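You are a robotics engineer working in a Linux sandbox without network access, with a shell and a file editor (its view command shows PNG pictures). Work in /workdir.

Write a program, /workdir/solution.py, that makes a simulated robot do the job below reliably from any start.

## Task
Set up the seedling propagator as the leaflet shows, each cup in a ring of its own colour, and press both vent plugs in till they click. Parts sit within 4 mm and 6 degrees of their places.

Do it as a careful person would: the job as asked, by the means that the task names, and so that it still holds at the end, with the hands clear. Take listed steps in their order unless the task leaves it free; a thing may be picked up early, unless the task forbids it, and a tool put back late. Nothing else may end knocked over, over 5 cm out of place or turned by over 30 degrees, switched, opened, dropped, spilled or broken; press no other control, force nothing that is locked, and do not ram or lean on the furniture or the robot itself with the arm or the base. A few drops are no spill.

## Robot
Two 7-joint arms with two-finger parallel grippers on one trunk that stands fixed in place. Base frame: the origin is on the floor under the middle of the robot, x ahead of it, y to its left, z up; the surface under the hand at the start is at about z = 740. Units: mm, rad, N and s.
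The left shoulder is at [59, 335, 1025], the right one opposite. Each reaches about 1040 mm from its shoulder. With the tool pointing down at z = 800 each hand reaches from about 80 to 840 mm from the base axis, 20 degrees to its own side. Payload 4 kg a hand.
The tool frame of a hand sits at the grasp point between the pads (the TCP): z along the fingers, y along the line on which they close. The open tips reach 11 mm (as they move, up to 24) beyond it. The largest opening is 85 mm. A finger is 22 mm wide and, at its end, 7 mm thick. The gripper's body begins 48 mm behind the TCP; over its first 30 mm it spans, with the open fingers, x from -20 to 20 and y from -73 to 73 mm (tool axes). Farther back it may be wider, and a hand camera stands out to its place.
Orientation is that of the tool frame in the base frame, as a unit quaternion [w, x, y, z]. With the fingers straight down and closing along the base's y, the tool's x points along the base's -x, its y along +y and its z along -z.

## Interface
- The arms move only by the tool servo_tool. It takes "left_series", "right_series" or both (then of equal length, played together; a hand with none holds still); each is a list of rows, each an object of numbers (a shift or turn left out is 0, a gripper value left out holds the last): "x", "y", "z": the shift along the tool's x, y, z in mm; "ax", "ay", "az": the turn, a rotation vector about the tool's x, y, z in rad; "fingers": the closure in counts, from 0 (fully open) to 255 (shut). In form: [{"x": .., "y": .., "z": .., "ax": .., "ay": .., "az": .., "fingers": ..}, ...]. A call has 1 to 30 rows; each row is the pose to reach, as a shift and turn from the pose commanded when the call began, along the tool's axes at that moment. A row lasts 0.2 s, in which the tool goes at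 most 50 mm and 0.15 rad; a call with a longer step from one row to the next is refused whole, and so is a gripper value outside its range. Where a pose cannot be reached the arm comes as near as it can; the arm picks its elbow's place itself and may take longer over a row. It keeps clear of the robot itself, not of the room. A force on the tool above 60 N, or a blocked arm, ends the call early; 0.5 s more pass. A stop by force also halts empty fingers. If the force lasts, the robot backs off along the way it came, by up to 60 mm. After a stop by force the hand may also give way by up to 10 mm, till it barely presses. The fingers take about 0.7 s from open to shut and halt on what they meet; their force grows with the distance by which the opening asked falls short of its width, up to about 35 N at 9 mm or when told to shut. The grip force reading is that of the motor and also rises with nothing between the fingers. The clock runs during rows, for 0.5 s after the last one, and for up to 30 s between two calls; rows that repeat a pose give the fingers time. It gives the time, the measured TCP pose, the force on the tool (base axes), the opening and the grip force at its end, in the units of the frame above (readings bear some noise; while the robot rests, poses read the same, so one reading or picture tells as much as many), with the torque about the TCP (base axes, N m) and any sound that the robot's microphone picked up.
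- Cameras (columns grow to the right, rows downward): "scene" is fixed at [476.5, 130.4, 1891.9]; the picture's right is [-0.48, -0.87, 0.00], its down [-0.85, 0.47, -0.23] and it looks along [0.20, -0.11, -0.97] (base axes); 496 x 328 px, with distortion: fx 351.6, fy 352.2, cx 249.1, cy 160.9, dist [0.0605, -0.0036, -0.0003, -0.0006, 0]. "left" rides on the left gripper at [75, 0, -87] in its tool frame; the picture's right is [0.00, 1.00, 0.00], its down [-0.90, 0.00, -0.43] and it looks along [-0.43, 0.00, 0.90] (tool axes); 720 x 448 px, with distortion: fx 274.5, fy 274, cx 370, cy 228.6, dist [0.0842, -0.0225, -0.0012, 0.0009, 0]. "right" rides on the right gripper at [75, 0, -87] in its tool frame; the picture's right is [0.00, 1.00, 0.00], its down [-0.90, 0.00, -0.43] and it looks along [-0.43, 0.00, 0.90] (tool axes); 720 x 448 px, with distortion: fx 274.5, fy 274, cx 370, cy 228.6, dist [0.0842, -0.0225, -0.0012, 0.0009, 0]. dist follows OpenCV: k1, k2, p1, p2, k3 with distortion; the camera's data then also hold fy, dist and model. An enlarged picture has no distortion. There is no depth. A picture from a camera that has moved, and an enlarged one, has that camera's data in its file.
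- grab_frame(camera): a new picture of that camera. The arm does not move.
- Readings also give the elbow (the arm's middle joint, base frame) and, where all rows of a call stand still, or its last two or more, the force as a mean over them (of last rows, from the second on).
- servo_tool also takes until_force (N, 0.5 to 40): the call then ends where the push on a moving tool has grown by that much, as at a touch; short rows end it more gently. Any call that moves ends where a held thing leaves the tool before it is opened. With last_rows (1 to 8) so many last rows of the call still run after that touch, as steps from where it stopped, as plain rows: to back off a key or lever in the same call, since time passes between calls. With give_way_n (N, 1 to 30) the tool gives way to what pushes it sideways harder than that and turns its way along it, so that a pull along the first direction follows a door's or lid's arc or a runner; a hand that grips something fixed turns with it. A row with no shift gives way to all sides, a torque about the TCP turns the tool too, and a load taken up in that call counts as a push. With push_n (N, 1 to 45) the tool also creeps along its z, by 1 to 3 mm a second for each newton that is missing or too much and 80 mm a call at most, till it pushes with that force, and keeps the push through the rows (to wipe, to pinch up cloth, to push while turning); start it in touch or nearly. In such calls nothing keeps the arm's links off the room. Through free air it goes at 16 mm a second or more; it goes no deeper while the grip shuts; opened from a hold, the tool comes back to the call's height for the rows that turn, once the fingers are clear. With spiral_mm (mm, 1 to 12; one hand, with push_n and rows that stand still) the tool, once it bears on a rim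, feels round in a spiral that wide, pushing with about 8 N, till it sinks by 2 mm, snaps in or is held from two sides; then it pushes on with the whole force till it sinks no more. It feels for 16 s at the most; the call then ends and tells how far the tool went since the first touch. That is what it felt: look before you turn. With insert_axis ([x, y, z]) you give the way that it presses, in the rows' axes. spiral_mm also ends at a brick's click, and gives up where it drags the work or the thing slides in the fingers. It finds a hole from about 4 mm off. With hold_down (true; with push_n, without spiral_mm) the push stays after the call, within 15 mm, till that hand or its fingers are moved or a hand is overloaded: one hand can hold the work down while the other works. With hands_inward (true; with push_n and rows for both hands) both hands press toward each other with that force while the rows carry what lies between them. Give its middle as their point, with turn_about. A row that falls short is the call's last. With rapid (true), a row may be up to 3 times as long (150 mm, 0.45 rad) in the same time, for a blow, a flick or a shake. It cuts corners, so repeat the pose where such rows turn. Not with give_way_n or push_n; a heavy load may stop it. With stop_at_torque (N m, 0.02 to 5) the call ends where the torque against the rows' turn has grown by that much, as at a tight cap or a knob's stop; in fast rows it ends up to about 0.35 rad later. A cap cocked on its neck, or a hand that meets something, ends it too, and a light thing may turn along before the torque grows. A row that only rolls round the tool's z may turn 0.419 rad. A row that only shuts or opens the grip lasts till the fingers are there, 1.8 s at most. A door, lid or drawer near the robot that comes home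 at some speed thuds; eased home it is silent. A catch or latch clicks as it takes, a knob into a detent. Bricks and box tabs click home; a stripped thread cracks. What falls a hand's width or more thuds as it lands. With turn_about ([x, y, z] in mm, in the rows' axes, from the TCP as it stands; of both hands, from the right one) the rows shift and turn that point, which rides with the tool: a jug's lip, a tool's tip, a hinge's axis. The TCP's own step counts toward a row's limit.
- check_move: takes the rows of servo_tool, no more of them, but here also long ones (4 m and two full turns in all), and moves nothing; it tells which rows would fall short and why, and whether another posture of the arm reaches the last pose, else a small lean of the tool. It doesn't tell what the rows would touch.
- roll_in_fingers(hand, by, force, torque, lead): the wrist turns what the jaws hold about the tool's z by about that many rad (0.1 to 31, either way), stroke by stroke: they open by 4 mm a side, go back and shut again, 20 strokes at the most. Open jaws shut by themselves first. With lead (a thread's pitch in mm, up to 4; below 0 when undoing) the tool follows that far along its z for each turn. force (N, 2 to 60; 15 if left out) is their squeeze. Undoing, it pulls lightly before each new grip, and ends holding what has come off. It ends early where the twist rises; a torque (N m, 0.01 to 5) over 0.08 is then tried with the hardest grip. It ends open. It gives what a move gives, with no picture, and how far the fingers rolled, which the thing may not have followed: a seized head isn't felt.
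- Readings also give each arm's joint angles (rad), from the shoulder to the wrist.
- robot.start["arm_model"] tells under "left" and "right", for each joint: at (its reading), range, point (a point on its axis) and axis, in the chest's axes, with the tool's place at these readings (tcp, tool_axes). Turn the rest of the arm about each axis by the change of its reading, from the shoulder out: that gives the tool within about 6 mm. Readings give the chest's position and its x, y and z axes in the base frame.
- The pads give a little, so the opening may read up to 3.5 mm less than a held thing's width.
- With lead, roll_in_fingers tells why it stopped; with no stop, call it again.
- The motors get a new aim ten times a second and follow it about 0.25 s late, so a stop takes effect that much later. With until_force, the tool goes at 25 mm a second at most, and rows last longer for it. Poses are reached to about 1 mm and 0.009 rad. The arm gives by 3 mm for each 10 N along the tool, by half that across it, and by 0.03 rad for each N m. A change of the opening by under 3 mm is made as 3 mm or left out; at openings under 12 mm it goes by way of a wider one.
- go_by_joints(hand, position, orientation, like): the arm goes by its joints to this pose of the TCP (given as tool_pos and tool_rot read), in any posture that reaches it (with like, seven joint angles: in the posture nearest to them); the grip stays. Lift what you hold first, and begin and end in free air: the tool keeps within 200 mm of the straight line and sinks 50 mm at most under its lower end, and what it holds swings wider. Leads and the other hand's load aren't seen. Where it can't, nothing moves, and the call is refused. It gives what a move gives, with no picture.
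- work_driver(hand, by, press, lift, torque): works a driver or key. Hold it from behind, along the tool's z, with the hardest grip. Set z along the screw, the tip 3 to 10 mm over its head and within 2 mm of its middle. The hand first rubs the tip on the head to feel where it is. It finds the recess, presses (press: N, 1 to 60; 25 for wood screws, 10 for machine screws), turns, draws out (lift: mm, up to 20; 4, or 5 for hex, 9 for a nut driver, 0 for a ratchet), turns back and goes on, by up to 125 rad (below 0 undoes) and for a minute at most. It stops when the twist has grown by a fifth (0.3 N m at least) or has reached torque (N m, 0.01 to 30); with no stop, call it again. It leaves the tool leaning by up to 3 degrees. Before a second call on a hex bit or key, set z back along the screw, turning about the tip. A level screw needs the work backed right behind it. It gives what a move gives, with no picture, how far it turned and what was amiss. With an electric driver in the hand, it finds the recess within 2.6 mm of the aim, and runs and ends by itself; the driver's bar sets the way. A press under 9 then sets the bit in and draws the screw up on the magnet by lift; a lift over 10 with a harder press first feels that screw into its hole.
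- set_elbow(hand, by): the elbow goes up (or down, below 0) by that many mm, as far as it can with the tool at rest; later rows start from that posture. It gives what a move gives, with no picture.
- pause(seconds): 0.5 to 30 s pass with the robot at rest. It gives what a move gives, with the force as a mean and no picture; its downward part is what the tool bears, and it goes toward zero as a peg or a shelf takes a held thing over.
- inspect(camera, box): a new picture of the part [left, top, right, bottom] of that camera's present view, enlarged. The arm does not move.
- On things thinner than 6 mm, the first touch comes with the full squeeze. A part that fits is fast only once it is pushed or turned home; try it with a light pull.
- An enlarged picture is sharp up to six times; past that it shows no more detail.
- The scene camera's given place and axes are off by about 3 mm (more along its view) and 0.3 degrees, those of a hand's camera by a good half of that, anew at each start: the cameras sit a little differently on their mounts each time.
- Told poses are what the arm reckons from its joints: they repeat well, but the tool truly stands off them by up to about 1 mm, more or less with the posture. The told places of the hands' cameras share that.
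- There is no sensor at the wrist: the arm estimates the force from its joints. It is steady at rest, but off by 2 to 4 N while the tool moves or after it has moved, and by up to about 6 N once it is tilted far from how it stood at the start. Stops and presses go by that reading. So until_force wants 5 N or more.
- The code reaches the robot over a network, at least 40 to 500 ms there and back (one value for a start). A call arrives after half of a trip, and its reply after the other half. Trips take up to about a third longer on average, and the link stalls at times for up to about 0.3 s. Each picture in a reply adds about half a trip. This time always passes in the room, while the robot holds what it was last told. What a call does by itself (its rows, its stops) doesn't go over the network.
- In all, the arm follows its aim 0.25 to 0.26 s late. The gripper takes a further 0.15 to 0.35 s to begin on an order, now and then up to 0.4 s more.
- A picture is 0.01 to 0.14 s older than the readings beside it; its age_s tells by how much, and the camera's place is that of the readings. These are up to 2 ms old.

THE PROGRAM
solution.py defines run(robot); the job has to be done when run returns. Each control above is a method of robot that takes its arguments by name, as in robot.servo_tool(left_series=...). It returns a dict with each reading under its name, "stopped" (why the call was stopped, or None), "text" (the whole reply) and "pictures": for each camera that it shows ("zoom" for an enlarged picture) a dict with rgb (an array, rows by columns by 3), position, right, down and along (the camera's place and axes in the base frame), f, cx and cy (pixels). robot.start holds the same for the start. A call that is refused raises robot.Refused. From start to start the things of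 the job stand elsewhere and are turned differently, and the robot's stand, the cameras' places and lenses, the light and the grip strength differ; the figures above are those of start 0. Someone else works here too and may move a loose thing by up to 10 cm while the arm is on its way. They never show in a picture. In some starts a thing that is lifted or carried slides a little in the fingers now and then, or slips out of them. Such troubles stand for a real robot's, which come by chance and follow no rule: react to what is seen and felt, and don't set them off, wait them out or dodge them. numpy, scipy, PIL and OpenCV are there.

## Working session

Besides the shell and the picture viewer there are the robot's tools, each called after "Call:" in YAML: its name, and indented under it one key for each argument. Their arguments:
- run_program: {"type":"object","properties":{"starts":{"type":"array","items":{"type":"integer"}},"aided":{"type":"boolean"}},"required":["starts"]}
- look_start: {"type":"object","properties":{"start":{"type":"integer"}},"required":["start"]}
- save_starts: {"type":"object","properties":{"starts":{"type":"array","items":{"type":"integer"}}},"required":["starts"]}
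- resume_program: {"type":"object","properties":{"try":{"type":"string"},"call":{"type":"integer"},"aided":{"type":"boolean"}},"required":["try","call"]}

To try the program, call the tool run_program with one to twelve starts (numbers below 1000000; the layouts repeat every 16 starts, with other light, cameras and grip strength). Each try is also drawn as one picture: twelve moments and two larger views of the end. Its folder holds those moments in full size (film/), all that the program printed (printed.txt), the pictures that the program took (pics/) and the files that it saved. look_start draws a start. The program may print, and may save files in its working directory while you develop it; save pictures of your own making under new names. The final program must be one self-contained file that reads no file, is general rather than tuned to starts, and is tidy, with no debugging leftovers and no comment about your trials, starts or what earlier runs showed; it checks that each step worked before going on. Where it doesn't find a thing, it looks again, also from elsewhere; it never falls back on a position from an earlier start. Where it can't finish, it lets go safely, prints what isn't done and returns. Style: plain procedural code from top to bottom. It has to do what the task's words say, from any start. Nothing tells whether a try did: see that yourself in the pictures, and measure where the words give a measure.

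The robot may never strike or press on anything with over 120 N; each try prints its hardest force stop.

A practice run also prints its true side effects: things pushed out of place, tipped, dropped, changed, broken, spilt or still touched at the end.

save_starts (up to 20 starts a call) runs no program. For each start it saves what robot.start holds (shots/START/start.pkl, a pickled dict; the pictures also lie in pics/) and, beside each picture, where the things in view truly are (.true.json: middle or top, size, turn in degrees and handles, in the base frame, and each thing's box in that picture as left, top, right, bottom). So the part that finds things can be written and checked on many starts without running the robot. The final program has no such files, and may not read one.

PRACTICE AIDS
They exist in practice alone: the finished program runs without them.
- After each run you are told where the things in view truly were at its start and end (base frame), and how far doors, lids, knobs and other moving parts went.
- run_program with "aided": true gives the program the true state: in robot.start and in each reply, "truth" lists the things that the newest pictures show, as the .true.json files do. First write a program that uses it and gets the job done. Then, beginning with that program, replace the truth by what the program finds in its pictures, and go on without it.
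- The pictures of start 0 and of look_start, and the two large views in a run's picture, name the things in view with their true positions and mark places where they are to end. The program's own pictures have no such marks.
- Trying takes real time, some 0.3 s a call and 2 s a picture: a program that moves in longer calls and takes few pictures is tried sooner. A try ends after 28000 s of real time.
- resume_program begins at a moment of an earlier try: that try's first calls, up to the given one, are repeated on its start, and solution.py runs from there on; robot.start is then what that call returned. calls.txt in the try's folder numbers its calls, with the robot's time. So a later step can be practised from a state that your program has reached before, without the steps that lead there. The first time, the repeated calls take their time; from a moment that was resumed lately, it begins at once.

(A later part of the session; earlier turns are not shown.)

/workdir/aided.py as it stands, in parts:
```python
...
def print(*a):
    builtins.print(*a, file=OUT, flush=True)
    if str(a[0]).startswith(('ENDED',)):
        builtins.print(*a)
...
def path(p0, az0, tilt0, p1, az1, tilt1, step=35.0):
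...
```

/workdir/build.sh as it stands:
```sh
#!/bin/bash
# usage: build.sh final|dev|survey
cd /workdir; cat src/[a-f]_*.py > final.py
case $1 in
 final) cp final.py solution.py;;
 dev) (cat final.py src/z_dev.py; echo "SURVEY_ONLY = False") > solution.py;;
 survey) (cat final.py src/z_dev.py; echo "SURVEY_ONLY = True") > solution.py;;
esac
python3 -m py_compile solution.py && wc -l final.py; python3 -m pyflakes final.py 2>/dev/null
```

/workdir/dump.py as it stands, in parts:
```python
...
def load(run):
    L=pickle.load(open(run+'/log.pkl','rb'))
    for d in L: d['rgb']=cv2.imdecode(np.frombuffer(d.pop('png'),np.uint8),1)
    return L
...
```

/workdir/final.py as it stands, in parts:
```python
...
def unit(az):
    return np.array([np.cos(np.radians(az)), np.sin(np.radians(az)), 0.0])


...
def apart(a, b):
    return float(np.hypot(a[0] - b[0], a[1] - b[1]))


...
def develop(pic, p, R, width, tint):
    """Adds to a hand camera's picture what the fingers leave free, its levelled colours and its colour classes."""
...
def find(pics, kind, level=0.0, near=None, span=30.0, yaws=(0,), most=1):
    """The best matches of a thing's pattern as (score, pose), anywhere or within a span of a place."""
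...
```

```bash
cd /workdir; cat src/f_job.py
```

```text
# ---------------------------------------------------------------- the job

# Bringing a part in: how far above and short of its place it is looked at, from how high and in what steps the hand
# feels its way down, how much too high it is on a rim, and how far aside its seat is sought then.
LANDINGS = {
    'leg': dict(rise=50, back=52, feel=12, step=3.0, rim=3.2, seek=1.8),
    'deck': dict(rise=30, back=60, feel=18, step=3.0, rim=6.5, seek=2.5),
    'cup': dict(rise=95, back=55, feel=40, step=3.0, rim=9.5, seek=4.0),
    'dome': dict(rise=90, back=0, feel=26, step=1.2, rim=4.8, seek=1.8),
    'plug': dict(rise=30, back=40, feel=12, step=3.0, rim=6.0, seek=2.0),
}
HOLES = {'leg': 'socket', 'plug': 'vent'}
SEEK = [(0, 0), (-1, 0), (1, 0), (0, 1), (0, -1), (-1, 1), (1, -1), (-1, -1), (1, 1)]


def viewpoint(hand, station, kind):
    """From where a hand sees what it grips at a station."""
    return reachable(hand, shifted(station, 125, 70) if kind in BIG else shifted(station, 110, 30))


def grip_station(pose, plan):
    """The station at which a plan's grip takes a part at its exact pose."""
    grip, (az, tilt) = plan['grip'], plan['take'][3:]
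    az += min((wrap(aligned(pose, grip)[2] + turn - az) for turn in grip.get('turns', ())), key=abs, default=0)
    return holding(pose, az, tilt, gripped(grip, tilt))


def examine(thing, plan):
    """Takes a close look at a loose part and brings its entry up to date; tells whether the plan still suits it."""
    hand, kind, before = plan['hand'], thing['kind'], thing['pose']
    travel(hand, viewpoint(hand, plan['take'], kind))
    pic = look(hand)
    if kind not in BIG:
        seen = sightings([pic], FALLEN.get(kind, kind), before, 45, thing)
        if not seen or seen[0]['score'] < 0.4:
            S['empty'].append(before)
            raise Mishap('the %s is not where it was' % kind)
        thing.update(seen[0])
    if thing['kind'] not in FALLEN:
        pose = locate(pic, thing['kind'], thing['pose'], 15)
        if pose is None or not shows([pic], thing['kind'], pose):
            raise Mishap('the %s is not where it was' % kind)
        thing.update(pose=pose, colour=own_colour([pic], thing['kind'], pose))
    stray = not S['wary'] and stray_in(pic, before)
    if stray:
        S['wary'] = True
        raise Mishap('a %s has been moved' % stray)
    if 'grip' in plan and np.linalg.norm(arm(hand, shifted(grip_station(thing['pose'], plan), 100))) > REACH + 8:
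        return False
    return thing['kind'] == kind and apart(thing['pose'], before) < 20 and abs(wrap(thing['pose'][2] - before[2])) < 35


def holds(hand, grip):
    return max(grip['width'] - 3.6, grip['shut'] + 1.3) < opening(hand) < grip['width'] + grip.get('slack', 4)


def pick(thing, plan):
    """Grips a part and lifts it a little."""
    hand, grip, kind = plan['hand'], plan['grip'], thing['kind']
    take, pose = grip_station(thing['pose'], plan), aligned(thing['pose'], grip)
    rise = height(kind) - grip['low'] + 8
    while rise < 90 and clearance([shifted(take, rise)], tool_points(grip['wide']), blocks(thing)) < 8:
        rise += 10
    move(hand, shifted(take, 100), shifted(take, rise), width=grip['wide'])
    mind_elbow(hand)
    if feel_down(hand, take, 10, 8) > (3 if pose[3] == 0 else 10):
        raise Mishap('something is in the way at the ' + kind)
    match, seen = (1.0, pose) if kind in FALLEN else fit(look(hand), kind, pose)
    if match < CLEAR_MATCH or apart(seen, pose) > (6 if kind in BIG else 4):
        raise Mishap('the %s is not between the fingers' % kind)
    fingers(hand, grip['shut'])
    if not holds(hand, grip):
        raise Mishap('the %s was not gripped' % kind)
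    p, R = tool(hand)
    S['load'] = dict(thing=thing, hand=hand, grip=grip, origin=stance(hand), middle=(foot(pose, grip) - p) @ R, up=R[2],
                     yaw=pose[2] - stance(hand)[3], outline=(place(pose, underside(kind)) - p) @ R,
                     bias=(place(pose) - place(seen)) @ R * (kind in BIG))
    move(hand, shifted(stance(hand), 25), step=13)


def load_pose():
    load = S['load']
    p, R = tool(load['hand'])
    x, y, z = p + R @ load['middle']
    return np.array([x, y, stance(load['hand'])[3] + load['yaw'], z - TABLE])


def check_load():
    load = S['load']
    if not holds(load['hand'], load['grip']):
        raise Mishap('the %s has slipped out' % load['thing']['kind'])


def measure_load(pic):
    """Measures how the part really sits in the fingers.

    The base is seen from farther off than a big part in the hand. The bias takes out what the camera's own error makes of that.
    """
    load = S['load']
    kind = load['thing']['kind']
    starts = [load_pose() - (0, 0, 0, slip) for slip in ((0, 5, 10) if kind in BIG else (0,))]
    match, pose = best_fit(pic, kind, starts, 7.0)
    if match < CLEAR_MATCH:
        raise Mishap('the %s sits badly in the fingers' % kind)
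    p, R = tool(load['hand'])
    low = load['grip']['low']
    load.update(middle=(place(pose, h=low) - p) @ R - low * load['up'] + load['bias'], yaw=pose[2] - stance(load['hand'])[3])


def load_station(goal, like):
    """The station, turned much like another, at which the part in the hand has a given pose."""
    load = S['load']
    turn = wrap(goal[2] - load['yaw'] - like[3], 180) if load['thing']['kind'] in BIG else 0
    return holding(goal, like[3] + turn, like[4], load['middle'])


def let_go():
    load = S['load']
    load['thing']['pose'], S['load'] = load_pose(), None
    fingers(load['hand'], max(load['grip']['width'], opening(load['hand'])) + 8)
    move(load['hand'], shifted(stance(load['hand']), 70), step=20)


def put_down(thing, plan):
    """Sets the part in the hand down on the table."""
    hand, station = plan['hand'], load_station(plan['goal'], plan['put'])
    if 'lean' in plan['grip']:
        # The hand turns while it is steep: a turn with the wrist stretched out would wind that up.
        flat = max(stance(hand), station, key=lambda end: end[4])
        travel(hand, reachable(hand, np.r_[flat[:2], TABLE + 170, flat[3], 20]))
    travel(hand, shifted(station, 25))
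    feel_down(hand, shifted(station, -4 if 'lean' in plan['grip'] else -1), 4, 5)
    check_load()
    let_go()
    thing['pose'][3] = 0


def roll_clear(thing, plan):
    """Rolls a fallen part aside under the shut fingertips in short strokes; it goes half as far as they do."""
    hand, way, (az, tilt) = plan['hand'], np.r_[plan['way'], 0, 0], plan['take'][3:]
    top = holding(thing['pose'], az, tilt, gripped(TOUCHES[thing['kind']], tilt))
    move(hand, shifted(top, 90), shifted(top, 50), width=0)
    for along in (-3, 4, 11):
        move(hand, shifted(top + along * way, 14))
        feel_down(hand, shifted(top + along * way, -5), 3, 5)
        touch = shifted(stance(hand), -1.5)
        move(hand, touch, touch + 14 * way, touch + 14 * way, shifted(touch + 14 * way, 16), step=4)
    move(hand, shifted(stance(hand), 70), step=20)


def hover(hand, station, kind):
    """Carries the part to near a station, where the camera sees both it and its place."""
    landing, points, solid = LANDINGS[kind], hand_outline(hand), blocks(S['load']['thing'])
    # The more the hand leans, the farther ahead the part hides its hole.
    back = landing['back'] + 1.5 * max(station[4] - 45, 0) * (kind in HOLES)
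    for rise in range(landing['rise'], 130, 8):
        near = shifted(station, rise, back)
        if clearance(sweep(near, shifted(station, rise), 20) + [near], points, solid) > 9:
            break
    travel(hand, near)
    check_load()
    if np.abs(S['now'][hand + '_joint angles'][4::2]).max() > 2.8:
        raise Mishap('the %s wrist is about to reach its end stop' % hand)


def find_carrier(pic, kind):
    """Measures what a kind of part is set on, and so where the base is."""
    carrier = the(STEPS[kind][0])
    pose = locate(pic, carrier['kind'], carrier['pose'], 110)
    if pose is None:
        raise Mishap('the %s is not where it was' % carrier['kind'])
    set_base(pose)


def check_deck(pic):
    """A blow can knock the deck off its legs. It has to come out again then, and the cups before it."""
    deck, base = (locate(pic, kind, the(kind)['pose'], 25) for kind in ('deck', 'base'))
    if deck is not None and base is not None and (apart(deck, base) > 5.5 or abs(wrap(deck[2] - base[2], 180)) > 3.5):
        for thing in things('deck', 'cup'):
            thing['slot'] = None
        raise Mishap('the deck has come off its legs')


def sight_base(plan, kind):
    """Measures the base and checks what is in it while the hand is still empty: a big part will hide it."""
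    hand = plan['hand']
    travel(hand, shifted(plan['put'], TABLE + 145 - plan['put'][2], 2 * plan['put'][4] - 15))
    if kind == 'deck':
        # Open fingers hide the near legs.
        fingers(hand, 20)
    pic = look(hand)
    find_carrier(pic, kind)
    if kind == 'dome':
        check_deck(pic)
    before = 'cup' if kind == 'dome' else 'leg'
    for thing in fitted(before):
        if missing([pic], thing) or upset(pic, thing):
            thing['slot'] = None
    if open_slots(before):
        raise Mishap('a %s is out of its place' % before)


def aim(hand, kind, slot, like):
    """Brings the part in the hand near its slot and measures both; gives the station that seats it."""
    for attempt in range(3):
        expected = slot_pose(kind, slot)
        hover(hand, load_station(expected, like), kind)
        pic = look(hand)
        measure_load(pic)
        if kind == 'deck':
            hide(pic, place(load_pose(), frame(113, 78), 3))
        find_carrier(pic, kind)
        goal = slot_pose(kind, slot)
        if apart(goal, expected) < 8:
            if kind in BIG and attempt == 0:
                goal = expected if kind == 'deck' else (goal + expected) / 2
            if kind in HOLES:
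                match, hole = fit(pic, HOLES[kind], np.r_[goal[:3], the(STEPS[kind][0])['pose'][3]], 4.5)
                goal[:2] = hole[:2] if match > 0.42 else goal[:2]
            return load_station(goal, like)
    raise Mishap('the place for the %s does not keep still' % kind)


def touch_down(hand, station, kind):
    """Sets the part down at a station from a little above; gives how much too high it stays."""
    feel = LANDINGS[kind]['feel']
    lift = station[2] + feel - stance(hand)[2]
    if lift > 3:
        move(hand, shifted(stance(hand), lift), step=10)
    settle(hand, shifted(station, feel))
    check_load()
    return feel_down(hand, shifted(station, -1), LANDINGS[kind]['step'], 5)


def seek_seat(hand, station, kind):
    """Sets a part down; where it lands too high, tries all round for the deepest spot."""
    landing = LANDINGS[kind]
    spots, heights = [station + np.r_[aside, 0, 0, 0] * landing['seek'] for aside in SEEK], []
    for spot in spots:
        heights.append(touch_down(hand, spot, kind))
        if heights[-1] < landing['rim'] or np.ptp(heights) > 4:
            break
    if kind == 'leg' and min(heights) > landing['rim'] and np.ptp(heights) < 2:
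        raise Mishap('the leg stays on the rim, from which it would topple')
    if heights[-1] > min(heights) + 1:
        touch_down(hand, spots[np.argmin(heights)], kind)


def seat_dome(hand, station):
    """Sets the dome down inside the base's rim. Where it catches it swings toward that side, and is tried the other way.

    One that gets part of the way in has tipped in the fingers, and has to be gripped anew.
    """
    landing = LANDINGS['dome']
    for _ in range(3):
        excess = touch_down(hand, station, 'dome')
        if excess < landing['rim']:
            return
        if excess < 2 * landing['rim']:
            break
        swing = load_pose()[:2] - (station[:3] + axes(station) @ S['load']['middle'])[:2]
        station = station - np.r_[swing / np.linalg.norm(swing), 0, 0, 0] * landing['seek']
    raise Mishap('the dome stays on the rim')


def lower(hand, station, kind):
    """Lowers the part onto its seat."""
    move(hand, shifted(station, stance(hand)[2] - station[2]))
    if feel_down(hand, shifted(station, LANDINGS[kind]['feel']), 10, 8) > 8:
        raise Mishap('something is in the way of the ' + kind)
    if kind == 'dome':
        seat_dome(hand, station)
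    else:
        seek_seat(hand, station, kind)


def seated(hand, station, kind, slot):
    """Looks at a part that has been let go; gives the picture and the part's pose."""
    travel(hand, viewpoint(hand, station, kind))
    pic = look(hand)
    find_carrier(pic, kind)
    goal = slot_pose(kind, slot)
    pose = locate(pic, kind, goal, 12)
    if pose is None or not shows([pic], kind, pose) or apart(pose, goal) > (6 if kind == 'dome' else 4.5):
        raise Mishap('the %s does not sit in its place' % kind)
    return pic, pose


def press(hand, like, pose):
    """Presses a plug with the shut fingertips, harder and harder till it clicks."""
    top = holding(pose, *like[3:], gripped(TOUCHES['plug'], like[4]))
    move(hand, shifted(top, 70), shifted(top, 30), width=0)
    move(hand, shifted(top, 6))
    feel_down(hand, shifted(top, -8), 3, 5)
    # A push straight down would shove the base away from the shoulder, as the arm gives.
    line = arm(hand, top) * (1, 1, 0)
    way = up(-0.96) - 0.28 * line / np.linalg.norm(line)
    for force in (20, 28, 36, 45):
        if 'snap' not in S['heard']:
            servo(hand, [dict(z=0.0)] * (force // 2), push_n=force, insert_axis=(way @ tool(hand)[1]).tolist())
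    servo(hand, [dict(zip('xyz', (-back * way @ tool(hand)[1]).tolist())) for back in (10, 20, 32, 45, 55, 55)])


def install(thing, slot, plan):
    """Sets the part in the hand in its slot, and checks it."""
    hand, kind = plan['hand'], thing['kind']
    station = aim(hand, kind, slot, plan['put'])
    S['heard'] = ''
    lower(hand, station, kind)
    let_go()
    pic, pose = seated(hand, station, kind, slot)
    if kind == 'deck':
        S['rings'] = [colour_at([pic], pose, 25.3, 6, uv) for uv in RINGS]
    if kind == 'cup':
        check_deck(pic)
    if kind == 'plug':
        for _ in range(2):
            if 'snap' not in S['heard']:
                press(hand, station, pose)
                pic, pose = seated(hand, station, kind, slot)
        if 'snap' not in S['heard']:
            raise Mishap('the plug did not click')
    thing.update(slot=slot, pose=slot_pose(kind, slot))


def advance(kind):
    """Takes one part of a kind a step further; tells whether it is fitted now."""
    thing, slot, plan = choose(kind)
    get_ready(plan['hand'])
    if kind in BIG and slot is not None:
        sight_base(plan, kind)
    if not examine(thing, plan) or slot is not None and thing['colour'] != slot_colour(kind, slot):
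        return False
    if 'way' in plan:
        roll_clear(thing, plan)
        survey()
        return False
    pick(thing, plan)
    if slot is None:
        put_down(thing, plan)
        if thing['kind'] in FALLEN:
            survey()
        return False
    install(thing, slot, plan)
    S.update(wary=False, tried=[])
    return True


def withdraw():
    """Puts back what is held, lets go and lifts the hands clear."""
    load = S['load']
    if load and holds(load['hand'], load['grip']):
        try:
            travel(load['hand'], shifted(load['origin'], 40))
        except (Mishap, S['robot'].Refused) as why:
            print('Setting the part down where it is:', why)
        feel_down(load['hand'], shifted(stance(load['hand']), load['origin'][2] - stance(load['hand'])[2]), 10, 5)
        let_go()
    S['load'] = None
    for hand in SIDE:
        if stance(hand)[2] < TABLE + 240:
            fingers(hand, min(opening(hand) + 8, 85))
            with suppress(Mishap):
                move(hand, shifted(stance(hand), min(TABLE + 240 - stance(hand)[2], 110)), step=20)


def assemble():
    """Fits the parts in the leaflet's order. After a mishap it surveys the table anew; it gives up when nothing helps."""
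    setbacks, lost = 0, True
    for _ in range(70):
        try:
            if lost:
                withdraw()
                survey()
                lost = False
            kind = next((kind for kind in STEPS if open_slots(kind)), None)
            if kind is None or setbacks > 14:
                return
            setbacks = 0 if advance(kind) else setbacks + 1
        except (Mishap, S['robot'].Refused) as why:
            print('Looking again, as', why)
            setbacks, lost = setbacks + 1, True
            if setbacks > 15:
                return


def run(robot):
    S.update(robot=robot, now=robot.start, things=[], tint={}, lens={}, load=None, heard='', wary=False, tried=[], empty=[], surveys=0)
    try:
        for hand in SIDE:
            unfold(hand)
        assemble()
        withdraw()
        for hand in SIDE:
            park(hand)
    except (Mishap, robot.Refused) as why:
        print('Stopped, as', why)
    undone = ['%d %s(s) not fitted' % (len(open_slots(kind)), kind) for kind in STEPS if open_slots(kind)]
    print('Not done: ' + ', '.join(undone) if undone else 'The propagator is set up.')
```

```bash
cd /workdir; cat src/z_dev.py | head -150; cat src/m.py; ls runs | tail -20; ls runs/055_start400 runs/055_start400/pics | head -80
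```

```text
# ======== development wrapper (not part of the final program)
import pickle as _pickle, builtins as _bi, time as _time, traceback as _tb
_OUT = open('log.txt', 'w'); _LOG = []; _D = dict(calls=0, truth=[], known={}, t=0, elbow=1e9, rel=None)
np.set_printoptions(precision=1, suppress=True, linewidth=220)
def name(k, c): return c + ' ' + k if c else k
def _log(*a): _bi.print(*a, file=_OUT, flush=True)
def print(*a):
    _log('PRINT', *a); _bi.print('t%.0f' % _D['t'], *a)
class _Stop(BaseException): pass
def _tp(t): return np.array([t['centre'][0], t['centre'][1], t['yaw'], t['foot_top_z'][0] - TABLE])
def _true(kind, pose):
    c = [t for t in _D['truth'] if t['name'].endswith('dome' if kind == 'vent' else 'base' if kind == 'socket' else kind)]
    if not c: return None
    ps = [(_tp(t), t['tilt']) for t in c]
    if kind == 'vent': ps = [(np.r_[place(p, uv)[:2], p[2:]], tl) for p, tl in ps for uv in VENTS]
    if kind == 'socket': ps = [(np.r_[place(p, uv)[:2], p[2:]], tl) for p, tl in ps for uv in SOCKETS]
    return min(ps, key=lambda p: apart(p[0], pose))
def _err(kind, pose):
    t = _true(kind, pose)
    if t is None: return ''
    e = pose - t[0]; e[2] = 0 if kind in ROUND + ('vent', 'socket') else wrap(e[2], 180)
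    return 'err %s tilt %s' % (e, t[1])
def _watch(r):
    if 'truth' not in r: return
    _D['truth'] = r['truth']; load = S.get('load')
    if load and 'left_tool_pos' in r:
        w, x, y, z = r[load['hand'] + '_tool_rot']; R = Rotation.from_quat([x, y, z, w]).as_matrix(); p = np.array(r[load['hand'] + '_tool_pos'])
        c = [t for t in r['truth'] if t['name'].endswith(load['thing']['kind'].split()[-1])]
        if c:
            t = min(c, key=lambda t: np.linalg.norm(t['centre'] - p)); rel = R.T @ (t['centre'] - p)
            if _D['rel'] is not None and (np.linalg.norm(rel - _D['rel'][0]) > 2.5 or abs(t['tilt'] - _D['rel'][1]) > 2):
                _log('SLID', t['name'], r['t'], 'tool frame', rel - _D['rel'][0], 'world', R @ (rel - _D['rel'][0]), 'tilt', t['tilt'], 'at', t['centre'])
            _D['rel'] = (rel, t['tilt'])
    elif not load: _D['rel'] = None
class _Proxy:
    def __init__(s, r): s._r = r; s.start = r.start; s.Refused = r.Refused
    def __getattr__(s, k):
        def call(**kw):
            _D['calls'] += 1
            if _D['calls'] > 1000: raise _Stop('call cap')
            st = [f.name for f in _tb.extract_stack()[:-1] if not f.name.startswith(('_', '<')) and f.name not in ('servo', 'shoot', 'run')]
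            st = [n for n in st if n not in ('assemble', 'advance', 'install')]; st = '/'.join(st[-4:])
            try: r = getattr(s._r, k)(**kw)
            except s.Refused as e:
                _log('REFUSED', st, e); raise
            _watch(r)
            if k == 'grab_frame':
                h = kw['camera']; pic = r['pictures'][h]; d = {a: b for a, b in pic.items() if a != 'rgb'}; p, R = tool(h); sn = stance(h)
                d.update(png=cv2.imencode('.png', pic['rgb'])[1].tobytes(), truth=r.get('truth'), tag=st + ' ' + _D.get('kind', ''), hand=h, p=p, R=R, width=opening(h), az=sn[3], tilt=sn[4], tint=S['tint'].get(h))
                _LOG.append(d); _log('  #%d pic %d %s' % (_D['calls'], len(_LOG) - 1, st))
            elif 't' in r:
                _D['t'] = r['t']; h = kw.get('hand') or ('left' if 'left_series' in kw else 'right')
                extra = [(a, r[a]) for a in r if a not in ('stopped', 'text', 't', 'chest position', 'chest axes', 'truth', 'pictures') and not a.startswith(('left_', 'right_', 'stopped')) and 'allow' not in a]
                _log('  #%d %.0f %s %s %s F%s w%.1f el%s q%s' % (_D['calls'], r['t'], st, h[0], r[h + '_tool_pos'], r[h + '_ft_force'], r[h + '_gripper_width'], [int(v) for v in r[h + '_elbow']], [round(v, 1) for v in r[h + '_joint angles']]), (r['stopped'] or '')[:110], str(extra)[:220] if extra else '')
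                if things('table'): _D['elbow'] = min(_D['elbow'], r['right_elbow'][1] - the('table')['pose'][1] + 612)
            return r
        return call
_fit = fit
def fit(pic, kind, pose, *a):
    m, q = _fit(pic, kind, pose, *a); _log('    fit %s %.2f %s %s' % (kind, m, q, _err(kind, q))); return m, q
_take_stock = take_stock
def take_stock(pics):
    _take_stock(pics)
    _log('STOCK', '; '.join('%s %s %s' % (name(t['kind'], t.get('colour')), t['pose'], t['slot'] if t['slot'] is not None else '%.2f' % t.get('score', 0)) for t in S['things']))
    if SURVEY_ONLY: raise _Stop('survey only')
_plan_for = plan_for
def plan_for(thing, goal):
    t0 = _time.process_time(); _D['kind'] = thing['kind']; p = _plan_for(thing, goal)
    if p is None: _log('PLAN none', thing['kind'], thing['pose'], '%.1fs' % (_time.process_time() - t0)); return p
    if 'way' in p: _log('PLAN roll', thing['kind'], thing['pose'], p['way'], 'effort %.1f' % p['effort'], p['hand'], p['take'][3:]); return p
    _log('PLAN', name(thing['kind'], thing['colour']), thing['pose'], '->', p['goal'], 'effort %.1f' % p['effort'], p['hand'], p['take'][3:], p['put'][3:], p['grip']['width'], '%.1fs' % (_time.process_time() - t0)); return p
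_feel_down = feel_down
def feel_down(hand, station, step, force):
    v = _feel_down(hand, station, step, force); load = S['load']; txt = ''
    if load and _D['truth'] and load['thing']['kind'] in STEPS:
        k = load['thing']['kind']; t = _true(k, load_pose()); c = _true(STEPS[k][0], load_pose())
        if t and c:
            g = min((np.r_[place(c[0], uv)[:2], c[0][2]] for uv in STEPS[k][1]), key=lambda g: apart(g, t[0]))
            txt = '%s true off %s yaw %.0f z %.0f tilt %s' % (k, t[0][:2] - g[:2], 0 if k in ROUND else wrap(t[0][2] - g[2], 180), t[0][3], t[1])
    _log('    FELT%d short %.1f miss %s %s' % (step, v, (stance(hand) - station)[:2], txt)); return v
_examine = examine
def examine(thing, plan):
    ok = _examine(thing, plan); _log('    EXAMINED', ok, thing['kind'], thing['colour'], thing['pose'], '%.2f' % thing['score']); return ok
_run = run
def _brief():
    out = []
    for t in _D['truth']:
        if t['tilt'] > 3: out.append('%s TILT %s at %s' % (t['name'], t['tilt'], t['centre']))
    return out
def run(robot):
    try: _run(_Proxy(robot))
    except _Stop as e: print('STOP', e)
    finally:
        _pickle.dump(_LOG, open('log.pkl', 'wb')); print('calls', _D['calls'], 'elbow-wall', round(_D['elbow']), 'lens', {h[0]: round(float(v), 3) for h, v in S['lens'].items()}, 'cpu', round(_time.process_time()), *_brief())
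import sys; sys.path.insert(0,'/workdir')
from dump import *; import glob
ims=[];lab=[]
for a in sys.argv[1:]:
    r,ii=a.split(':'); L=load(glob.glob('/workdir/runs/'+r.replace('_','_start'))[0])
    for i in ii.split(','): ims.append(L[int(i)]['rgb']); lab.append('%s %s %s'%(r,i,L[int(i)]['tag']))
n=len(ims); cols=2 if n<=6 else 3 if n<=12 else 4
montage(ims,lab,cols,'/workdir/pics/m0.png',{2:1,3:0.7,4:0.5}[cols])
051_start1032
051_start1033
051_start1034
051_start1035
052_start1028
053_start384
053_start387
053_start390
053_start393
053_start396
053_start399
054_start1028
054_start386
054_start389
054_start391
054_start394
055_start400
055_start403
055_start406
055_start409
runs/055_start400:
calls.txt
film
film.png
log.pkl
log.txt
pics
printed.txt
solution.py

runs/055_start400/pics:
000_left.json
000_left.png
000_right.json
000_right.png
000_scene.json
000_scene.png
010_left.json
010_left.png
013_left.json
013_left.png
015_left.json
015_left.png
019_right.json
019_right.png
022_right.json
022_right.png
024_right.json
024_right.png
028_right.json
028_right.png
032_right.json
032_right.png
048_left.json
048_left.png
051_left.json
051_left.png
053_left.json
053_left.png
057_right.json
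057_right.png
061_right.json
061_right.png
065_right.json
065_right.png
069_right.json
069_right.png
075_left.json
075_left.png
078_left.json
078_left.png
089_left.json
089_left.png
092_left.json
092_left.png
094_left.json
094_left.png
097_right.json
097_right.png
101_right.json
101_right.png
105_right.json
105_right.png
110_left.json
110_left.png
116_right.json
116_right.png
120_right.json
120_right.png
123_right.json
123_right.png
137_left.json
137_left.png
139_left.json
139_left.png
142_left.json
142_left.png
145_right.json
145_right.png
148_right.json
```

```bash
cd /workdir; cut -c1-200 runs/055_start400/log.txt | head -120; cat src/t62.py | head -60
```

```text
  #1 1 unfold l [439.0, 136.5, 1046.4] F[-0.2, -1.2, 1.1] w85.2 el[208, 339, 1418] q[-0.0, 0.4, -0.7, 1.5, 0.2, 1.4, 2.2]  
  #2 7 unfold/move l [479.5, 298.9, 1020.2] F[-0.1, 0.0, 0.3] w85.2 el[183, 338, 1427] q[-0.0, 0.3, -0.1, 1.6, 0.0, 1.3, 0.1]  
  #3 9 unfold/move l [499.3, 390.1, 1079.9] F[-0.4, -0.4, -0.7] w85.2 el[162, 351, 1432] q[-0.2, 0.3, -0.0, 1.5, -0.0, 1.3, 0.1]  
  #4 11 unfold r [502.2, -208.1, 1034.8] F[-0.1, 0.0, 0.4] w85.2 el[262, -405, 1386] q[-0.3, 0.6, -1.0, 1.4, 0.5, 1.4, 2.2]  
  #5 16 unfold/move r [479.8, -299.6, 1019.2] F[-0.4, 0.7, 0.5] w85.2 el[187, -360, 1425] q[-0.2, 0.3, -0.3, 1.6, 0.1, 1.3, -0.2]  
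  #6 18 unfold/move r [500.0, -390.3, 1079.6] F[-0.9, 1.5, -0.1] w85.2 el[162, -379, 1430] q[-0.4, 0.3, -0.3, 1.4, 0.1, 1.3, 0.1]  
  #7 21 survey/travel/move l [509.9, 309.8, 1020.4] F[0.1, -0.6, 1.2] w85.2 el[131, 337, 1439] q[-0.0, 0.2, -0.1, 1.8, 0.0, 0.9, -0.1]  
  #8 pic 0 survey
  #9 24 survey/travel/move l [740.3, 309.7, 1049.9] F[1.1, -0.4, -0.1] w85.2 el[236, 328, 1406] q[0.0, 0.4, -0.0, 1.6, 0.1, 0.3, -0.1]  
  #10 pic 1 survey
  #11 28 survey/travel/move l [559.5, 19.6, 1019.8] F[0.6, -0.9, -0.6] w85.2 el[174, 194, 1407] q[0.9, 0.4, 0.3, 1.5, 0.3, 0.8, -0.9]  
  #12 pic 2 survey
  #13 33 get_ready/park/travel/move l [500.6, 390.8, 1079.3] F[-0.2, 0.2, 0.3] w85.2 el[168, 326, 1431] q[0.1, 0.3, 0.3, 1.5, -0.1, 1.3, 0.2]  
  #14 35 survey/travel/move r [509.6, -389.5, 1019.9] F[0.4, 0.4, 2.7] w85.2 el[130, -369, 1438] q[-0.5, 0.2, -0.3, 1.8, 0.0, 0.9, 0.1]  
  #15 pic 3 survey
  #16 39 survey/travel/move r [740.5, -391.0, 1050.1] F[0.9, 1.7, 5.0] w85.2 el[233, -395, 1403] q[-0.3, 0.5, -0.3, 1.6, 0.1, 0.3, 0.0]  
  #17 pic 4 survey
  #18 43 survey/travel/move r [560.7, -98.9, 1019.8] F[-1.1, 1.5, 2.9] w85.2 el[170, -255, 1424] q[0.6, 0.3, 0.1, 1.7, 0.4, 0.7, -0.8]  
  #19 pic 5 survey
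STOCK table [845. -40. -90.   0.] 0.00; leaflet [ 965.  -107.5  -90.     0. ] 0.00; base [775.  -42.5 -90.    0. ] 0.00; deck [ 805.  -322.5  -87.     0. ] 0.81; dome [765.  272.5 -96.    0. ] 0.93; l
    fit leg 0.39 [574.8 420.9   0.    0. ] err [ 2.8 -0.1  0.   0. ] tilt 0
    fit leg 0.00 [563.4 413.4   0.    0. ] err [-8.6 -7.6  0.   0. ] tilt 0
    fit leg 0.29 [576.  422.6   0.    0. ] err [4.  1.6 0.  0. ] tilt 0
    fit leg 0.34 [537.1  -8.    0.    0. ] err [ 2.1 -3.   0.   0. ] tilt 0
    fit leg 0.00 [523.4 -14.1   0.    0. ] err [-11.6  -9.1   0.    0. ] tilt 0
    fit leg 0.46 [537.6  -4.    0.    0. ] err [2.6 1.  0.  0. ] tilt 0
    fit leg 0.52 [566.8 298.5   0.    0. ] err [ 2.8 -0.5  0.   0. ] tilt 0
    fit leg 0.00 [553.4 288.4   0.    0. ] err [-10.6 -10.6   0.    0. ] tilt 0
    fit leg 0.33 [566.9 301.3   0.    0. ] err [2.9 2.3 0.  0. ] tilt 0
    fit leg 0.45 [557.6 200.7   0.    0. ] err [ 2.6 -0.3  0.   0. ] tilt 0
    fit leg 0.00 [545.9 190.9   0.    0. ] err [ -9.1 -10.1   0.    0. ] tilt 0
    fit leg 0.38 [557.9 201.9   0.    0. ] err [2.9 0.9 0.  0. ] tilt 0
    fit cup 0.57 [608.4 -74.4   0.    0. ] err [ 3.4 -3.4  0.   0. ] tilt 0
    fit cup 0.00 [595.9 -81.6   0.    0. ] err [ -9.1 -10.6   0.    0. ] tilt 0
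    fit cup 0.63 [608.4 -72.    0.    0. ] err [ 3.4 -1.   0.   0. ] tilt 0
    fit cup 0.00 [ 598.4 -214.1    0.     0. ] err [ -9.6 -13.1   0.    0. ] tilt 0
    fit cup 0.00 [ 598.4 -214.1    0.     0. ] err [ -9.6 -13.1   0.    0. ] tilt 0
    fit cup 0.55 [ 611.2 -203.3    0.     0. ] err [ 3.2 -2.3  0.   0. ] tilt 0
    fit cup 0.00 [ 638.4 -361.6    0.     0. ] err [ -8.6 -11.6   0.    0. ] tilt 0
    fit cup 0.00 [ 638.4 -361.6    0.     0. ] err [ -8.6 -11.6   0.    0. ] tilt 0
    fit cup 0.48 [ 650.1 -353.1    0.     0. ] err [ 3.1 -3.1  0.   0. ] tilt 0
    fit cup 0.00 [ 643.4 -469.1    0.     0. ] err [-10.6 -14.1   0.    0. ] tilt 0
    fit cup 0.00 [ 643.4 -469.1    0.     0. ] err [-10.6 -14.1   0.    0. ] tilt 0
    fit cup 0.00 [ 643.4 -469.1    0.     0. ] err [-10.6 -14.1   0.    0. ] tilt 0
    fit cup 0.00 [ 588.4 -289.1    0.     0. ] err [ -8.6 -15.1   0.    0. ] tilt 0
    fit cup 0.00 [ 588.4 -289.1    0.     0. ] err [ -8.6 -15.1   0.    0. ] tilt 0
    fit cup 0.48 [ 600.6 -276.3    0.     0. ] err [ 3.6 -2.3  0.   0. ] tilt 0
    fit cup 0.51 [619.8   0.1   0.    0. ] err [ 3.8 -2.9  0.   0. ] tilt 0
    fit cup 0.00 [608.4  -6.6   0.    0. ] err [-7.6 -9.6  0.   0. ] tilt 0
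    fit cup 0.57 [619.5   3.    0.    0. ] err [3.5 0.  0.  0. ] tilt 0
    fit plug 0.00 [ 530.9 -179.1    0.     0. ] err [-10.1 -10.1   0.    0. ] tilt 0
    fit plug 0.00 [ 530.9 -179.1    0.     0. ] err [-10.1 -10.1   0.    0. ] tilt 0
    fit plug 0.73 [ 544.9 -170.1    0.     0. ] err [ 3.9 -1.1  0.   0. ] tilt 0
    fit plug 0.76 [572.9 102.4   0.    0. ] err [ 2.9 -1.6  0.   0. ] tilt 0
    fit plug 0.00 [560.9  93.4   0.    0. ] err [ -9.1 -10.6   0.    0. ] tilt 0
    fit plug 0.72 [572.9 104.4   0.    0. ] err [2.9 0.4 0.  0. ] tilt 0
    fit leg 0.00 [563.4 413.4   0.    0. ] err [-8.6 -7.6  0.   0. ] tilt 0
    fit leg 0.00 [563.4 413.4   0.    0. ] err [-8.6 -7.6  0.   0. ] tilt 0
    fit leg 0.00 [563.4 413.4   0.    0. ] err [-8.6 -7.6  0.   0. ] tilt 0
    fit leg 0.30 [536.6   0.5   0.    0. ] err [1.6 5.5 0.  0. ] tilt 0
    fit leg 0.00 [523.4 -14.1   0.    0. ] err [-11.6  -9.1   0.    0. ] tilt 0
    fit leg 0.44 [536.2  -2.    0.    0. ] err [1.2 3.  0.  0. ] tilt 0
    fit leg 0.00 [553.4 288.4   0.    0. ] err [-10.6 -10.6   0.    0. ] tilt 0
    fit leg 0.00 [553.4 288.4   0.    0. ] err [-10.6 -10.6   0.    0. ] tilt 0
    fit leg 0.30 [565.3 305.6   0.    0. ] err [1.3 6.6 0.  0. ] tilt 0
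    fit leg 0.00 [545.9 190.9   0.    0. ] err [ -9.1 -10.1   0.    0. ] tilt 0
    fit leg 0.00 [545.9 190.9   0.    0. ] err [ -9.1 -10.1   0.    0. ] tilt 0
    fit leg 0.34 [556.4 206.1   0.    0. ] err [1.4 5.1 0.  0. ] tilt 0
    fit cup 0.55 [608.7 -67.6   0.    0. ] err [3.7 3.4 0.  0. ] tilt 0
    fit cup 0.00 [595.9 -81.6   0.    0. ] err [ -9.1 -10.6   0.    0. ] tilt 0
    fit cup 0.63 [607.8 -69.1   0.    0. ] err [2.8 1.9 0.  0. ] tilt 0
    fit cup 0.52 [ 611.6 -199.5    0.     0. ] err [3.6 1.5 0.  0. ] tilt 0
    fit cup 0.00 [ 598.4 -214.1    0.     0. ] err [ -9.6 -13.1   0.    0. ] tilt 0
    fit cup 0.62 [ 609.8 -200.9    0.     0. ] err [1.8 0.1 0.  0. ] tilt 0
    fit cup 0.57 [ 649.4 -348.5    0.     0. ] err [2.4 1.5 0.  0. ] tilt 0
    fit cup 0.36 [ 657.1 -357.5    0.     0. ] err [10.1 -7.5  0.   0. ] tilt 0
    fit cup 0.51 [ 648.1 -349.8    0.     0. ] err [1.1 0.2 0.  0. ] tilt 0
    fit cup 0.58 [ 656.5 -453.9    0.     0. ] err [2.5 1.1 0.  0. ] tilt 0
    fit cup 0.24 [ 664.7 -452.6    0.     0. ] err [10.7  2.4  0.   0. ] tilt 0
    fit cup 0.51 [ 655.3 -454.     0.     0. ] err [1.3 1.  0.  0. ] tilt 0
    fit cup 0.53 [ 600.  -271.8    0.     0. ] err [3.  2.2 0.  0. ] tilt 0
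    fit cup 0.00 [ 588.4 -289.1    0.     0. ] err [ -8.6 -15.1   0.    0. ] tilt 0
    fit cup 0.50 [ 598.9 -273.5    0.     0. ] err [1.9 0.5 0.  0. ] tilt 0
    fit cup 0.62 [619.4   6.6   0.    0. ] err [3.4 3.6 0.  0. ] tilt 0
    fit cup 0.21 [630.6  -5.2   0.    0. ] err [14.6 -8.2  0.   0. ] tilt 0
    fit cup 0.56 [618.8   6.1   0.    0. ] err [2.8 3.1 0.  0. ] tilt 0
    fit plug 0.72 [ 543.2 -166.8    0.     0. ] err [2.2 2.2 0.  0. ] tilt 0
    fit plug 0.00 [ 530.9 -179.1    0.     0. ] err [-10.1 -10.1   0.    0. ] tilt 0
    fit plug 0.70 [ 542.1 -167.8    0.     0. ] err [1.1 1.2 0.  0. ] tilt 0
    fit plug 0.00 [560.9  93.4   0.    0. ] err [ -9.1 -10.6   0.    0. ] tilt 0
    fit plug 0.00 [560.9  93.4   0.    0. ] err [ -9.1 -10.6   0.    0. ] tilt 0
    fit plug 0.73 [571.6 106.7   0.    0. ] err [1.6 2.7 0.  0. ] tilt 0
  #20 76 examine/examine/travel/move r [581.7, 20.4, 908.9] F[-0.6, 0.6, 4.1] w85.2 el[176, -50, 1316] q[1.2, 0.8, 0.5, 1.5, 0.6, 0.7, -1.7]  
  #21 77 examine/examine/travel/move r [582.0, 19.1, 909.1] F[-0.3, 0.4, 3.3] w85.2 el[176, -50, 1318] q[1.2, 0.8, 0.5, 1.5, 0.6, 0.7, -1.7]  
  #22 pic 6 examine/examine/look
    fit cup 0.60 [618.1   4.4   0.    0. ] err [2.1 1.4 0.  0. ] tilt 0
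    fit cup 0.60 [618.1   4.4   0.    0. ] err [2.1 1.4 0.  0. ] tilt 0
    EXAMINED True cup yellow [618.1   4.4   0.    0. ] 0.98
  #23 80 pick/pick/move r [608.3, 8.2, 855.9] F[-0.2, 1.0, 3.6] w63.1 el[201, -29, 1282] q[1.2, 0.9, 0.5, 1.5, 0.7, 0.6, -1.8]  
  #24 83 pick/feel_down/feel_down/move r [607.5, 8.5, 798.7] F[0.4, 0.2, 2.4] w63.1 el[205, -2, 1243] q[1.2, 1.0, 0.5, 1.5, 0.7, 0.5, -1.9]  
    FELT10 short -0.1 miss [-0.6  0.2] 
  #25 pic 7 pick/pick/look
    fit cup 0.48 [617.7   3.7   0.    0. ] err [1.7 0.7 0.  0. ] tilt 0
  #26 86 pick/pick/fingers r [607.5, 8.3, 799.0] F[0.3, 0.2, 2.7] w44.9 el[205, -2, 1243] q[1.2, 1.0, 0.5, 1.5, 0.7, 0.5, -1.9]  
  #27 87 pick/pick/move r [608.0, 8.3, 824.4] F[0.4, 1.3, 2.0] w44.9 el[203, -13, 1262] q[1.2, 1.0, 0.5, 1.5, 0.7, 0.6, -1.8]  
SLID yellow seedling cup 90.9 tool frame [-0.5 -0.6  0.2] world [-0.4  0.6 -0.3] tilt 36 at [598.0, -158.0, 915.0]
  #28 91 travel/move r [599.9, -158.1, 934.4] F[0.4, 1.3, -0.4] w44.9 el[288, -264, 1372] q[0.3, 0.6, -0.1, 1.4, 0.1, 1.0, -0.6]  
SLID yellow seedling cup 93.3 tool frame [-0.1  0.3 -0.6] world [ 0.1 -0.3  0.6] tilt 64 at [555.0, -340.0, 918.0]
  #29 93 travel/move r [565.8, -339.3, 933.6] F[-1.7, 0.2, -2.3] w44.9 el[365, -356, 1313] q[-0.1, 0.8, -0.1, 1.0, 0.1, 1.6, -0.0]  
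SLID yellow seedling cup 95.3 tool frame [-0.7  0.1  0.3] world [-0.7 -0.2 -0. ] tilt 72 at [546.0, -402.0, 877.0]
  #30 95 travel/move r [559.6, -400.5, 890.9] F[-1.5, -2.0, -2.8] w44.9 el[402, -382, 1264] q[-0.1, 1.0, -0.1, 0.9, 0.1, 1.7, 0.1]  
SLID yellow seedling cup 101.2 tool frame [ 0.5  0.2 -0.5] world [ 0.7 -0.2  0.2] tilt 77 at [548.0, -402.0, 764.0]
  #31 101 feel_down/feel_down/move r [560.9, -400.3, 777.7] F[-1.7, -2.3, -0.6] w44.4 el[432, -389, 1213] q[-0.1, 1.1, -0.1, 1.0, 0.2, 1.5, 0.1] stopped in row 16 (right hand): the force on the tool c
    FELT8 short 7.7 miss [1.3 0.2] cup true off [-216.5   -9.9] yaw 0 z -10 tilt 77
  #32 103 let_go/fingers r [559.5, -399.8, 777.5] F[-1.6, -1.6, -1.6] w52.4 el[430, -387, 1213] q[-0.1, 1.1, -0.1, 1.0, 0.2, 1.5, 0.1]  
  #33 105 let_go/move r [559.8, -400.0, 847.9] F[-1.2, -0.4, -3.0] w52.4 el[412, -385, 1248] q[-0.1, 1.0, -0.1, 1.0, 0.2, 1.6, 0.1]  
  #34 106 get_ready/park/travel/move r [534.8, -393.2, 940.9] F[-0.9, -0.1, -1.4] w85.2 el[319, -384, 1351] q[-0.2, 0.7, -0.1, 1.3, 0.1, 1.5, 0.1]  
  #35 108 get_ready/park/travel/move r [506.3, -391.2, 1052.6] F[-0.5, 1.9, -0.9] w85.2 el[193, -370, 1422] q[-0.3, 0.3, -0.2, 1.4, 0.1, 1.4, 0.1]  
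  #36 110 get_ready/park/travel/move r [500.0, -389.6, 1079.2] F[0.9, 1.8, 0.3] w85.2 el[163, -363, 1430] q[-0.3, 0.3, -0.2, 1.4, 0.0, 1.3, 0.1]  
  #37 112 survey/travel/move l [523.5, 352.4, 1020.1] F[0.8, -1.2, 0.2] w85.2 el[145, 322, 1437] q[0.2, 0.2, 0.3, 1.8, -0.1, 0.9, 0.1]  
import sys,pickle,time,copy,importlib,numpy as np
sys.path.insert(0,'/workdir')
F=importlib.import_module(sys.argv[1]); from multiprocessing import Pool
np.set_printoptions(precision=0,suppress=True)
W=pickle.load(open('/workdir/worlds.pkl','rb'))
def work(a):
    mode,n=a; rng=np.random.default_rng(n); S=F.S
    S.update(things=copy.deepcopy(W[n%16]),tried=[],empty=[],load=None)
    base=F.the('base')['pose']
    def fitit(kind,k):
        slots=rng.permutation(len(F.STEPS[kind][1]))[:k]
        for t,s in zip(F.things(kind),slots): t.update(slot=int(s),pose=F.slot_pose(kind,int(s)))
    if mode=='legin': fitit('leg',rng.integers(0,4)); part='leg'
    else: fitit('leg',4); fitit('deck',1); fitit('cup',rng.integers(0,6)); part='cup'
    t=F.things(part)[-1]; t['kind']='fallen '+part
    for _ in range(500):
        if mode=='legin': pose=np.r_[F.place(base,rng.uniform(-1,1,2)*(110,75))[:2],rng.uniform(0,360),4]
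        elif mode=='cupin': pose=np.r_[F.place(base,rng.uniform(-1,1,2)*(90,55))[:2],rng.uniform(0,360),42]
        else: pose=np.r_[base[:2]+rng.uniform(-1,1,2)*(200,350),rng.uniform(0,360),0]
        h=8 if part=='leg' else 12
        if F.gaps(F.place(pose,0.9*F.underside(t['kind']),h),F.blocks(t)).min()>0 and F.on_table(F.place(pose,F.underside(t['kind']))): break
    t['pose']=pose; t0=time.process_time(); p=F.plan_for(t,None)
    how='none' if p is None else 'roll' if 'way' in p else 'stand' if 'lean' in p['grip'] else 'detour'
    uv=(pose[:2]-base[:2])
    return mode,n,how,pose,uv,None if p is None else round(p['effort'],1),round(time.process_time()-t0)
if __name__=='__main__':
    mode,a,b=sys.argv[2],int(sys.argv[3]),int(sys.argv[4])
    with Pool(2) as P: R=P.map(work,[(mode,n) for n in range(a,b)],1)
    import collections; print(mode,collections.Counter(r[2] for r in R),'cpu max',max(r[6] for r in R))
    for r in R:
        if r[2] in('none','roll') or r[5]>25: print(*r[1:])
```

```bash
cd /workdir; cat dump.py | head -40; ls runs/*/log.pkl | wc -l; ./build.sh dev; cat src/t64.py | head -50
```

```text
import pickle,sys,cv2,numpy as np
def load(run):
    L=pickle.load(open(run+'/log.pkl','rb'))
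    for d in L: d['rgb']=cv2.imdecode(np.frombuffer(d.pop('png'),np.uint8),1)
    return L
def montage(ims,labels,cols,out,scale=1.0):
    ims=[cv2.resize(i,None,fx=scale,fy=scale,interpolation=cv2.INTER_AREA) if scale!=1 else i for i in ims]
    H=max(i.shape[0] for i in ims); W=max(i.shape[1] for i in ims)
    rows=(len(ims)+cols-1)//cols
    m=np.zeros((rows*H,cols*W,3),np.uint8)
    for k,i in enumerate(ims):
        r,c=divmod(k,cols); m[r*H:r*H+i.shape[0],c*W:c*W+i.shape[1]]=i[...,::-1]
        cv2.putText(m,labels[k],(c*W+3,r*H+14),0,0.5,(255,0,255),1)
    cv2.imwrite(out,m)
if __name__=='__main__':
    import glob
    L=load(glob.glob('runs/'+sys.argv[1]+'*')[0])
    if len(sys.argv)==2: print([(i,d['tag']) for i,d in enumerate(L)])
    else:
        idx=[]
        for a in sys.argv[2:]:
            if ':' in a: x,y=a.split(':'); idx+=list(range(len(L)))[int(x or 0):int(y) if y else None]
            else: idx.append(int(a))
        n=len(idx); cols=2 if n<=4 else 3 if n<=12 else 4
        montage([L[i]['rgb'] for i in idx],['%d %s'%(i,L[i]['tag']) for i in idx],cols,'pics/m0.png',{2:1,3:0.7,4:0.5}[cols])
148
1387 final.py
import sys,pickle,copy,numpy as np
sys.path.insert(0,'/workdir')
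import final as F
W=pickle.load(open('/workdir/worlds.pkl','rb'))
for top in (65,60,55):
    F.LEG['tilts']=tuple(t for t in F.TILTS if t<=top); print('top',top)
    for n in range(16):
        F.S.update(things=copy.deepcopy(W[n]),tried=[],empty=[],load=None); out=[]
        for _ in range(4):
            try: thing,slot,plan=F.choose('leg')
            except F.Mishap: out.append('NONE'); break
            thing.update(slot=slot,pose=F.slot_pose('leg',slot)); F.S['tried']=[]
            out.append('%s%d:%.0f'%(plan['hand'][0],plan['take'][4],plan['effort']))
        print('  ',n,*out,end=' |' if n%4<3 else '\n')
```

```bash
cd /workdir; cat > src/t65.py <<'EOF'
import sys,pickle,glob,numpy as np,cv2
sys.path.insert(0,'/workdir')
import final as F
from dump import load
from multiprocessing import Pool
def work(run):
    out=[]
    try: L=load(run)
    except Exception as e: return out
    n=0
    for i,d in enumerate(L):
        if not d.get('truth') or d.get('tint') is None or 'examine' not in d['tag']: continue
        for part in ('cup','leg'):
            if part not in d['tag']: continue
            ts=[t for t in d['truth'] if t['name'].endswith(part)]
            if not ts: continue
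            spot=d['p']+np.r_[40*F.unit(d['az'])[:2],0]
            t=min(ts,key=lambda t:F.apart(t['centre'],spot))
            if F.apart(t['centre'],spot)>70: continue
            lying=t['tilt']>50
            if not lying and n>=2: continue
            n+=not lying
            pic=F.develop(d,d['p'],d['R'],d['width'],d['tint'])
            lvl=0
            if t['foot_top_z'][0]>743 and not lying: continue
            u=F.find([pic],part,lvl,np.array(t['centre']),45)[0]
            f=F.find([pic],'fallen '+part,lvl,np.array(t['centre']),45,range(0,360,6))[0]
            out.append((run,i,part,lying,round(d['tilt']),round(u[0],2),round(f[0],2),round(F.apart(u[1],t['centre'])),round(F.apart(f[1],t['centre'])),t['centre'][2]))
    return out
if __name__=='__main__':
    runs=[r[:-8] for r in sorted(glob.glob('/workdir/runs/*/log.pkl')) if int(r.split('/')[-2][:3])>=30]
    with Pool(2) as P: R=sum(P.map(work,runs,1),[])
    pickle.dump(R,open('/workdir/t65.pkl','wb'))
    for part in ('cup','leg'):
        U=np.array([r[5:7] for r in R if r[2]==part and not r[3]])
        print(part,'upright n',len(U),'upright score pct',np.percentile(U[:,0],[0,2,10,50]),'fallen score pct',np.percentile(U[:,1],[50,90,98,100]))
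        for r in R:
            if r[2]==part and r[3]: print('  ',r[0][14:],*r[1:])
EOF
OMP_NUM_THREADS=1 timeout 500 python3 src/t65.py 2>&1 | cut -c1-160 | head -130
```

```text
cup upright n 2 upright score pct [0.94   0.9404 0.942  0.95  ] fallen score pct [0.25   0.314  0.3268 0.33  ]
   032_start230 47 cup True -20 0.7 0.75 20 5 764.0
   043_start1009 55 cup True -20 0.69 0.89 25 4 764.0
   054_start1028 42 cup True 25 0.98 0.77 42 0 764.0
   054_start1028 49 cup True 25 0.48 0.8 16 2 764.0
   054_start1028 56 cup True -20 0.72 0.74 23 6 764.0
   055_start400 14 cup True -20 0.69 0.59 25 8 764.0
   055_start400 23 cup True -20 0.75 0.78 24 6 763.0
   055_start400 24 cup True -20 0.68 0.57 25 8 764.0
   055_start400 25 cup True 45 0.45 0.66 23 7 763.0
   055_start400 33 cup True -20 0.69 0.59 25 5 764.0
   055_start400 34 cup True -20 0.7 0.76 21 7 764.0
   055_start406 21 cup True -15 0.68 0.72 20 8 763.0
leg upright n 113 upright score pct [0.85  0.88  0.902 0.95 ] fallen score pct [0.56   0.61   0.6476 0.68  ]
   032_start297 28 leg True 60 0.46 0.61 9 2 753.0
   032_start297 41 leg True 45 0.43 0.54 8 2 753.0
   032_start297 48 leg True 45 0.57 0.62 4 4 753.0
   046_start1015 6 leg True 65 0.67 0.87 44 0 753.0
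   046_start1015 13 leg True 25 0.59 0.66 43 4 753.0
   046_start1015 20 leg True 40 0.67 0.69 44 2 753.0
   046_start1015 27 leg True 60 0.71 1.0 0 0 749.0
   053_start387 14 leg True 40 0.61 0.7 15 4 753.0
   053_start387 21 leg True -30 0.71 0.92 2 2 749.0
   053_start387 28 leg True -30 0.66 0.94 0 2 749.0
   053_start387 35 leg True -30 0.66 0.9 0 4 749.0
   053_start390 14 leg True 55 0.69 0.79 18 2 753.0
   053_start390 21 leg True 60 0.79 0.99 17 0 749.0
   053_start396 14 leg True 50 0.53 0.65 6 2 753.0
   053_start396 21 leg True 60 0.77 0.98 2 4 749.0
   053_start399 14 leg True 35 0.61 0.67 16 2 753.0
   053_start399 21 leg True 60 0.73 1.0 4 2 749.0
   055_start403 37 leg True 60 0.69 0.97 16 2 749.0
   055_start406 51 leg True -30 0.73 0.92 2 0 749.0
```

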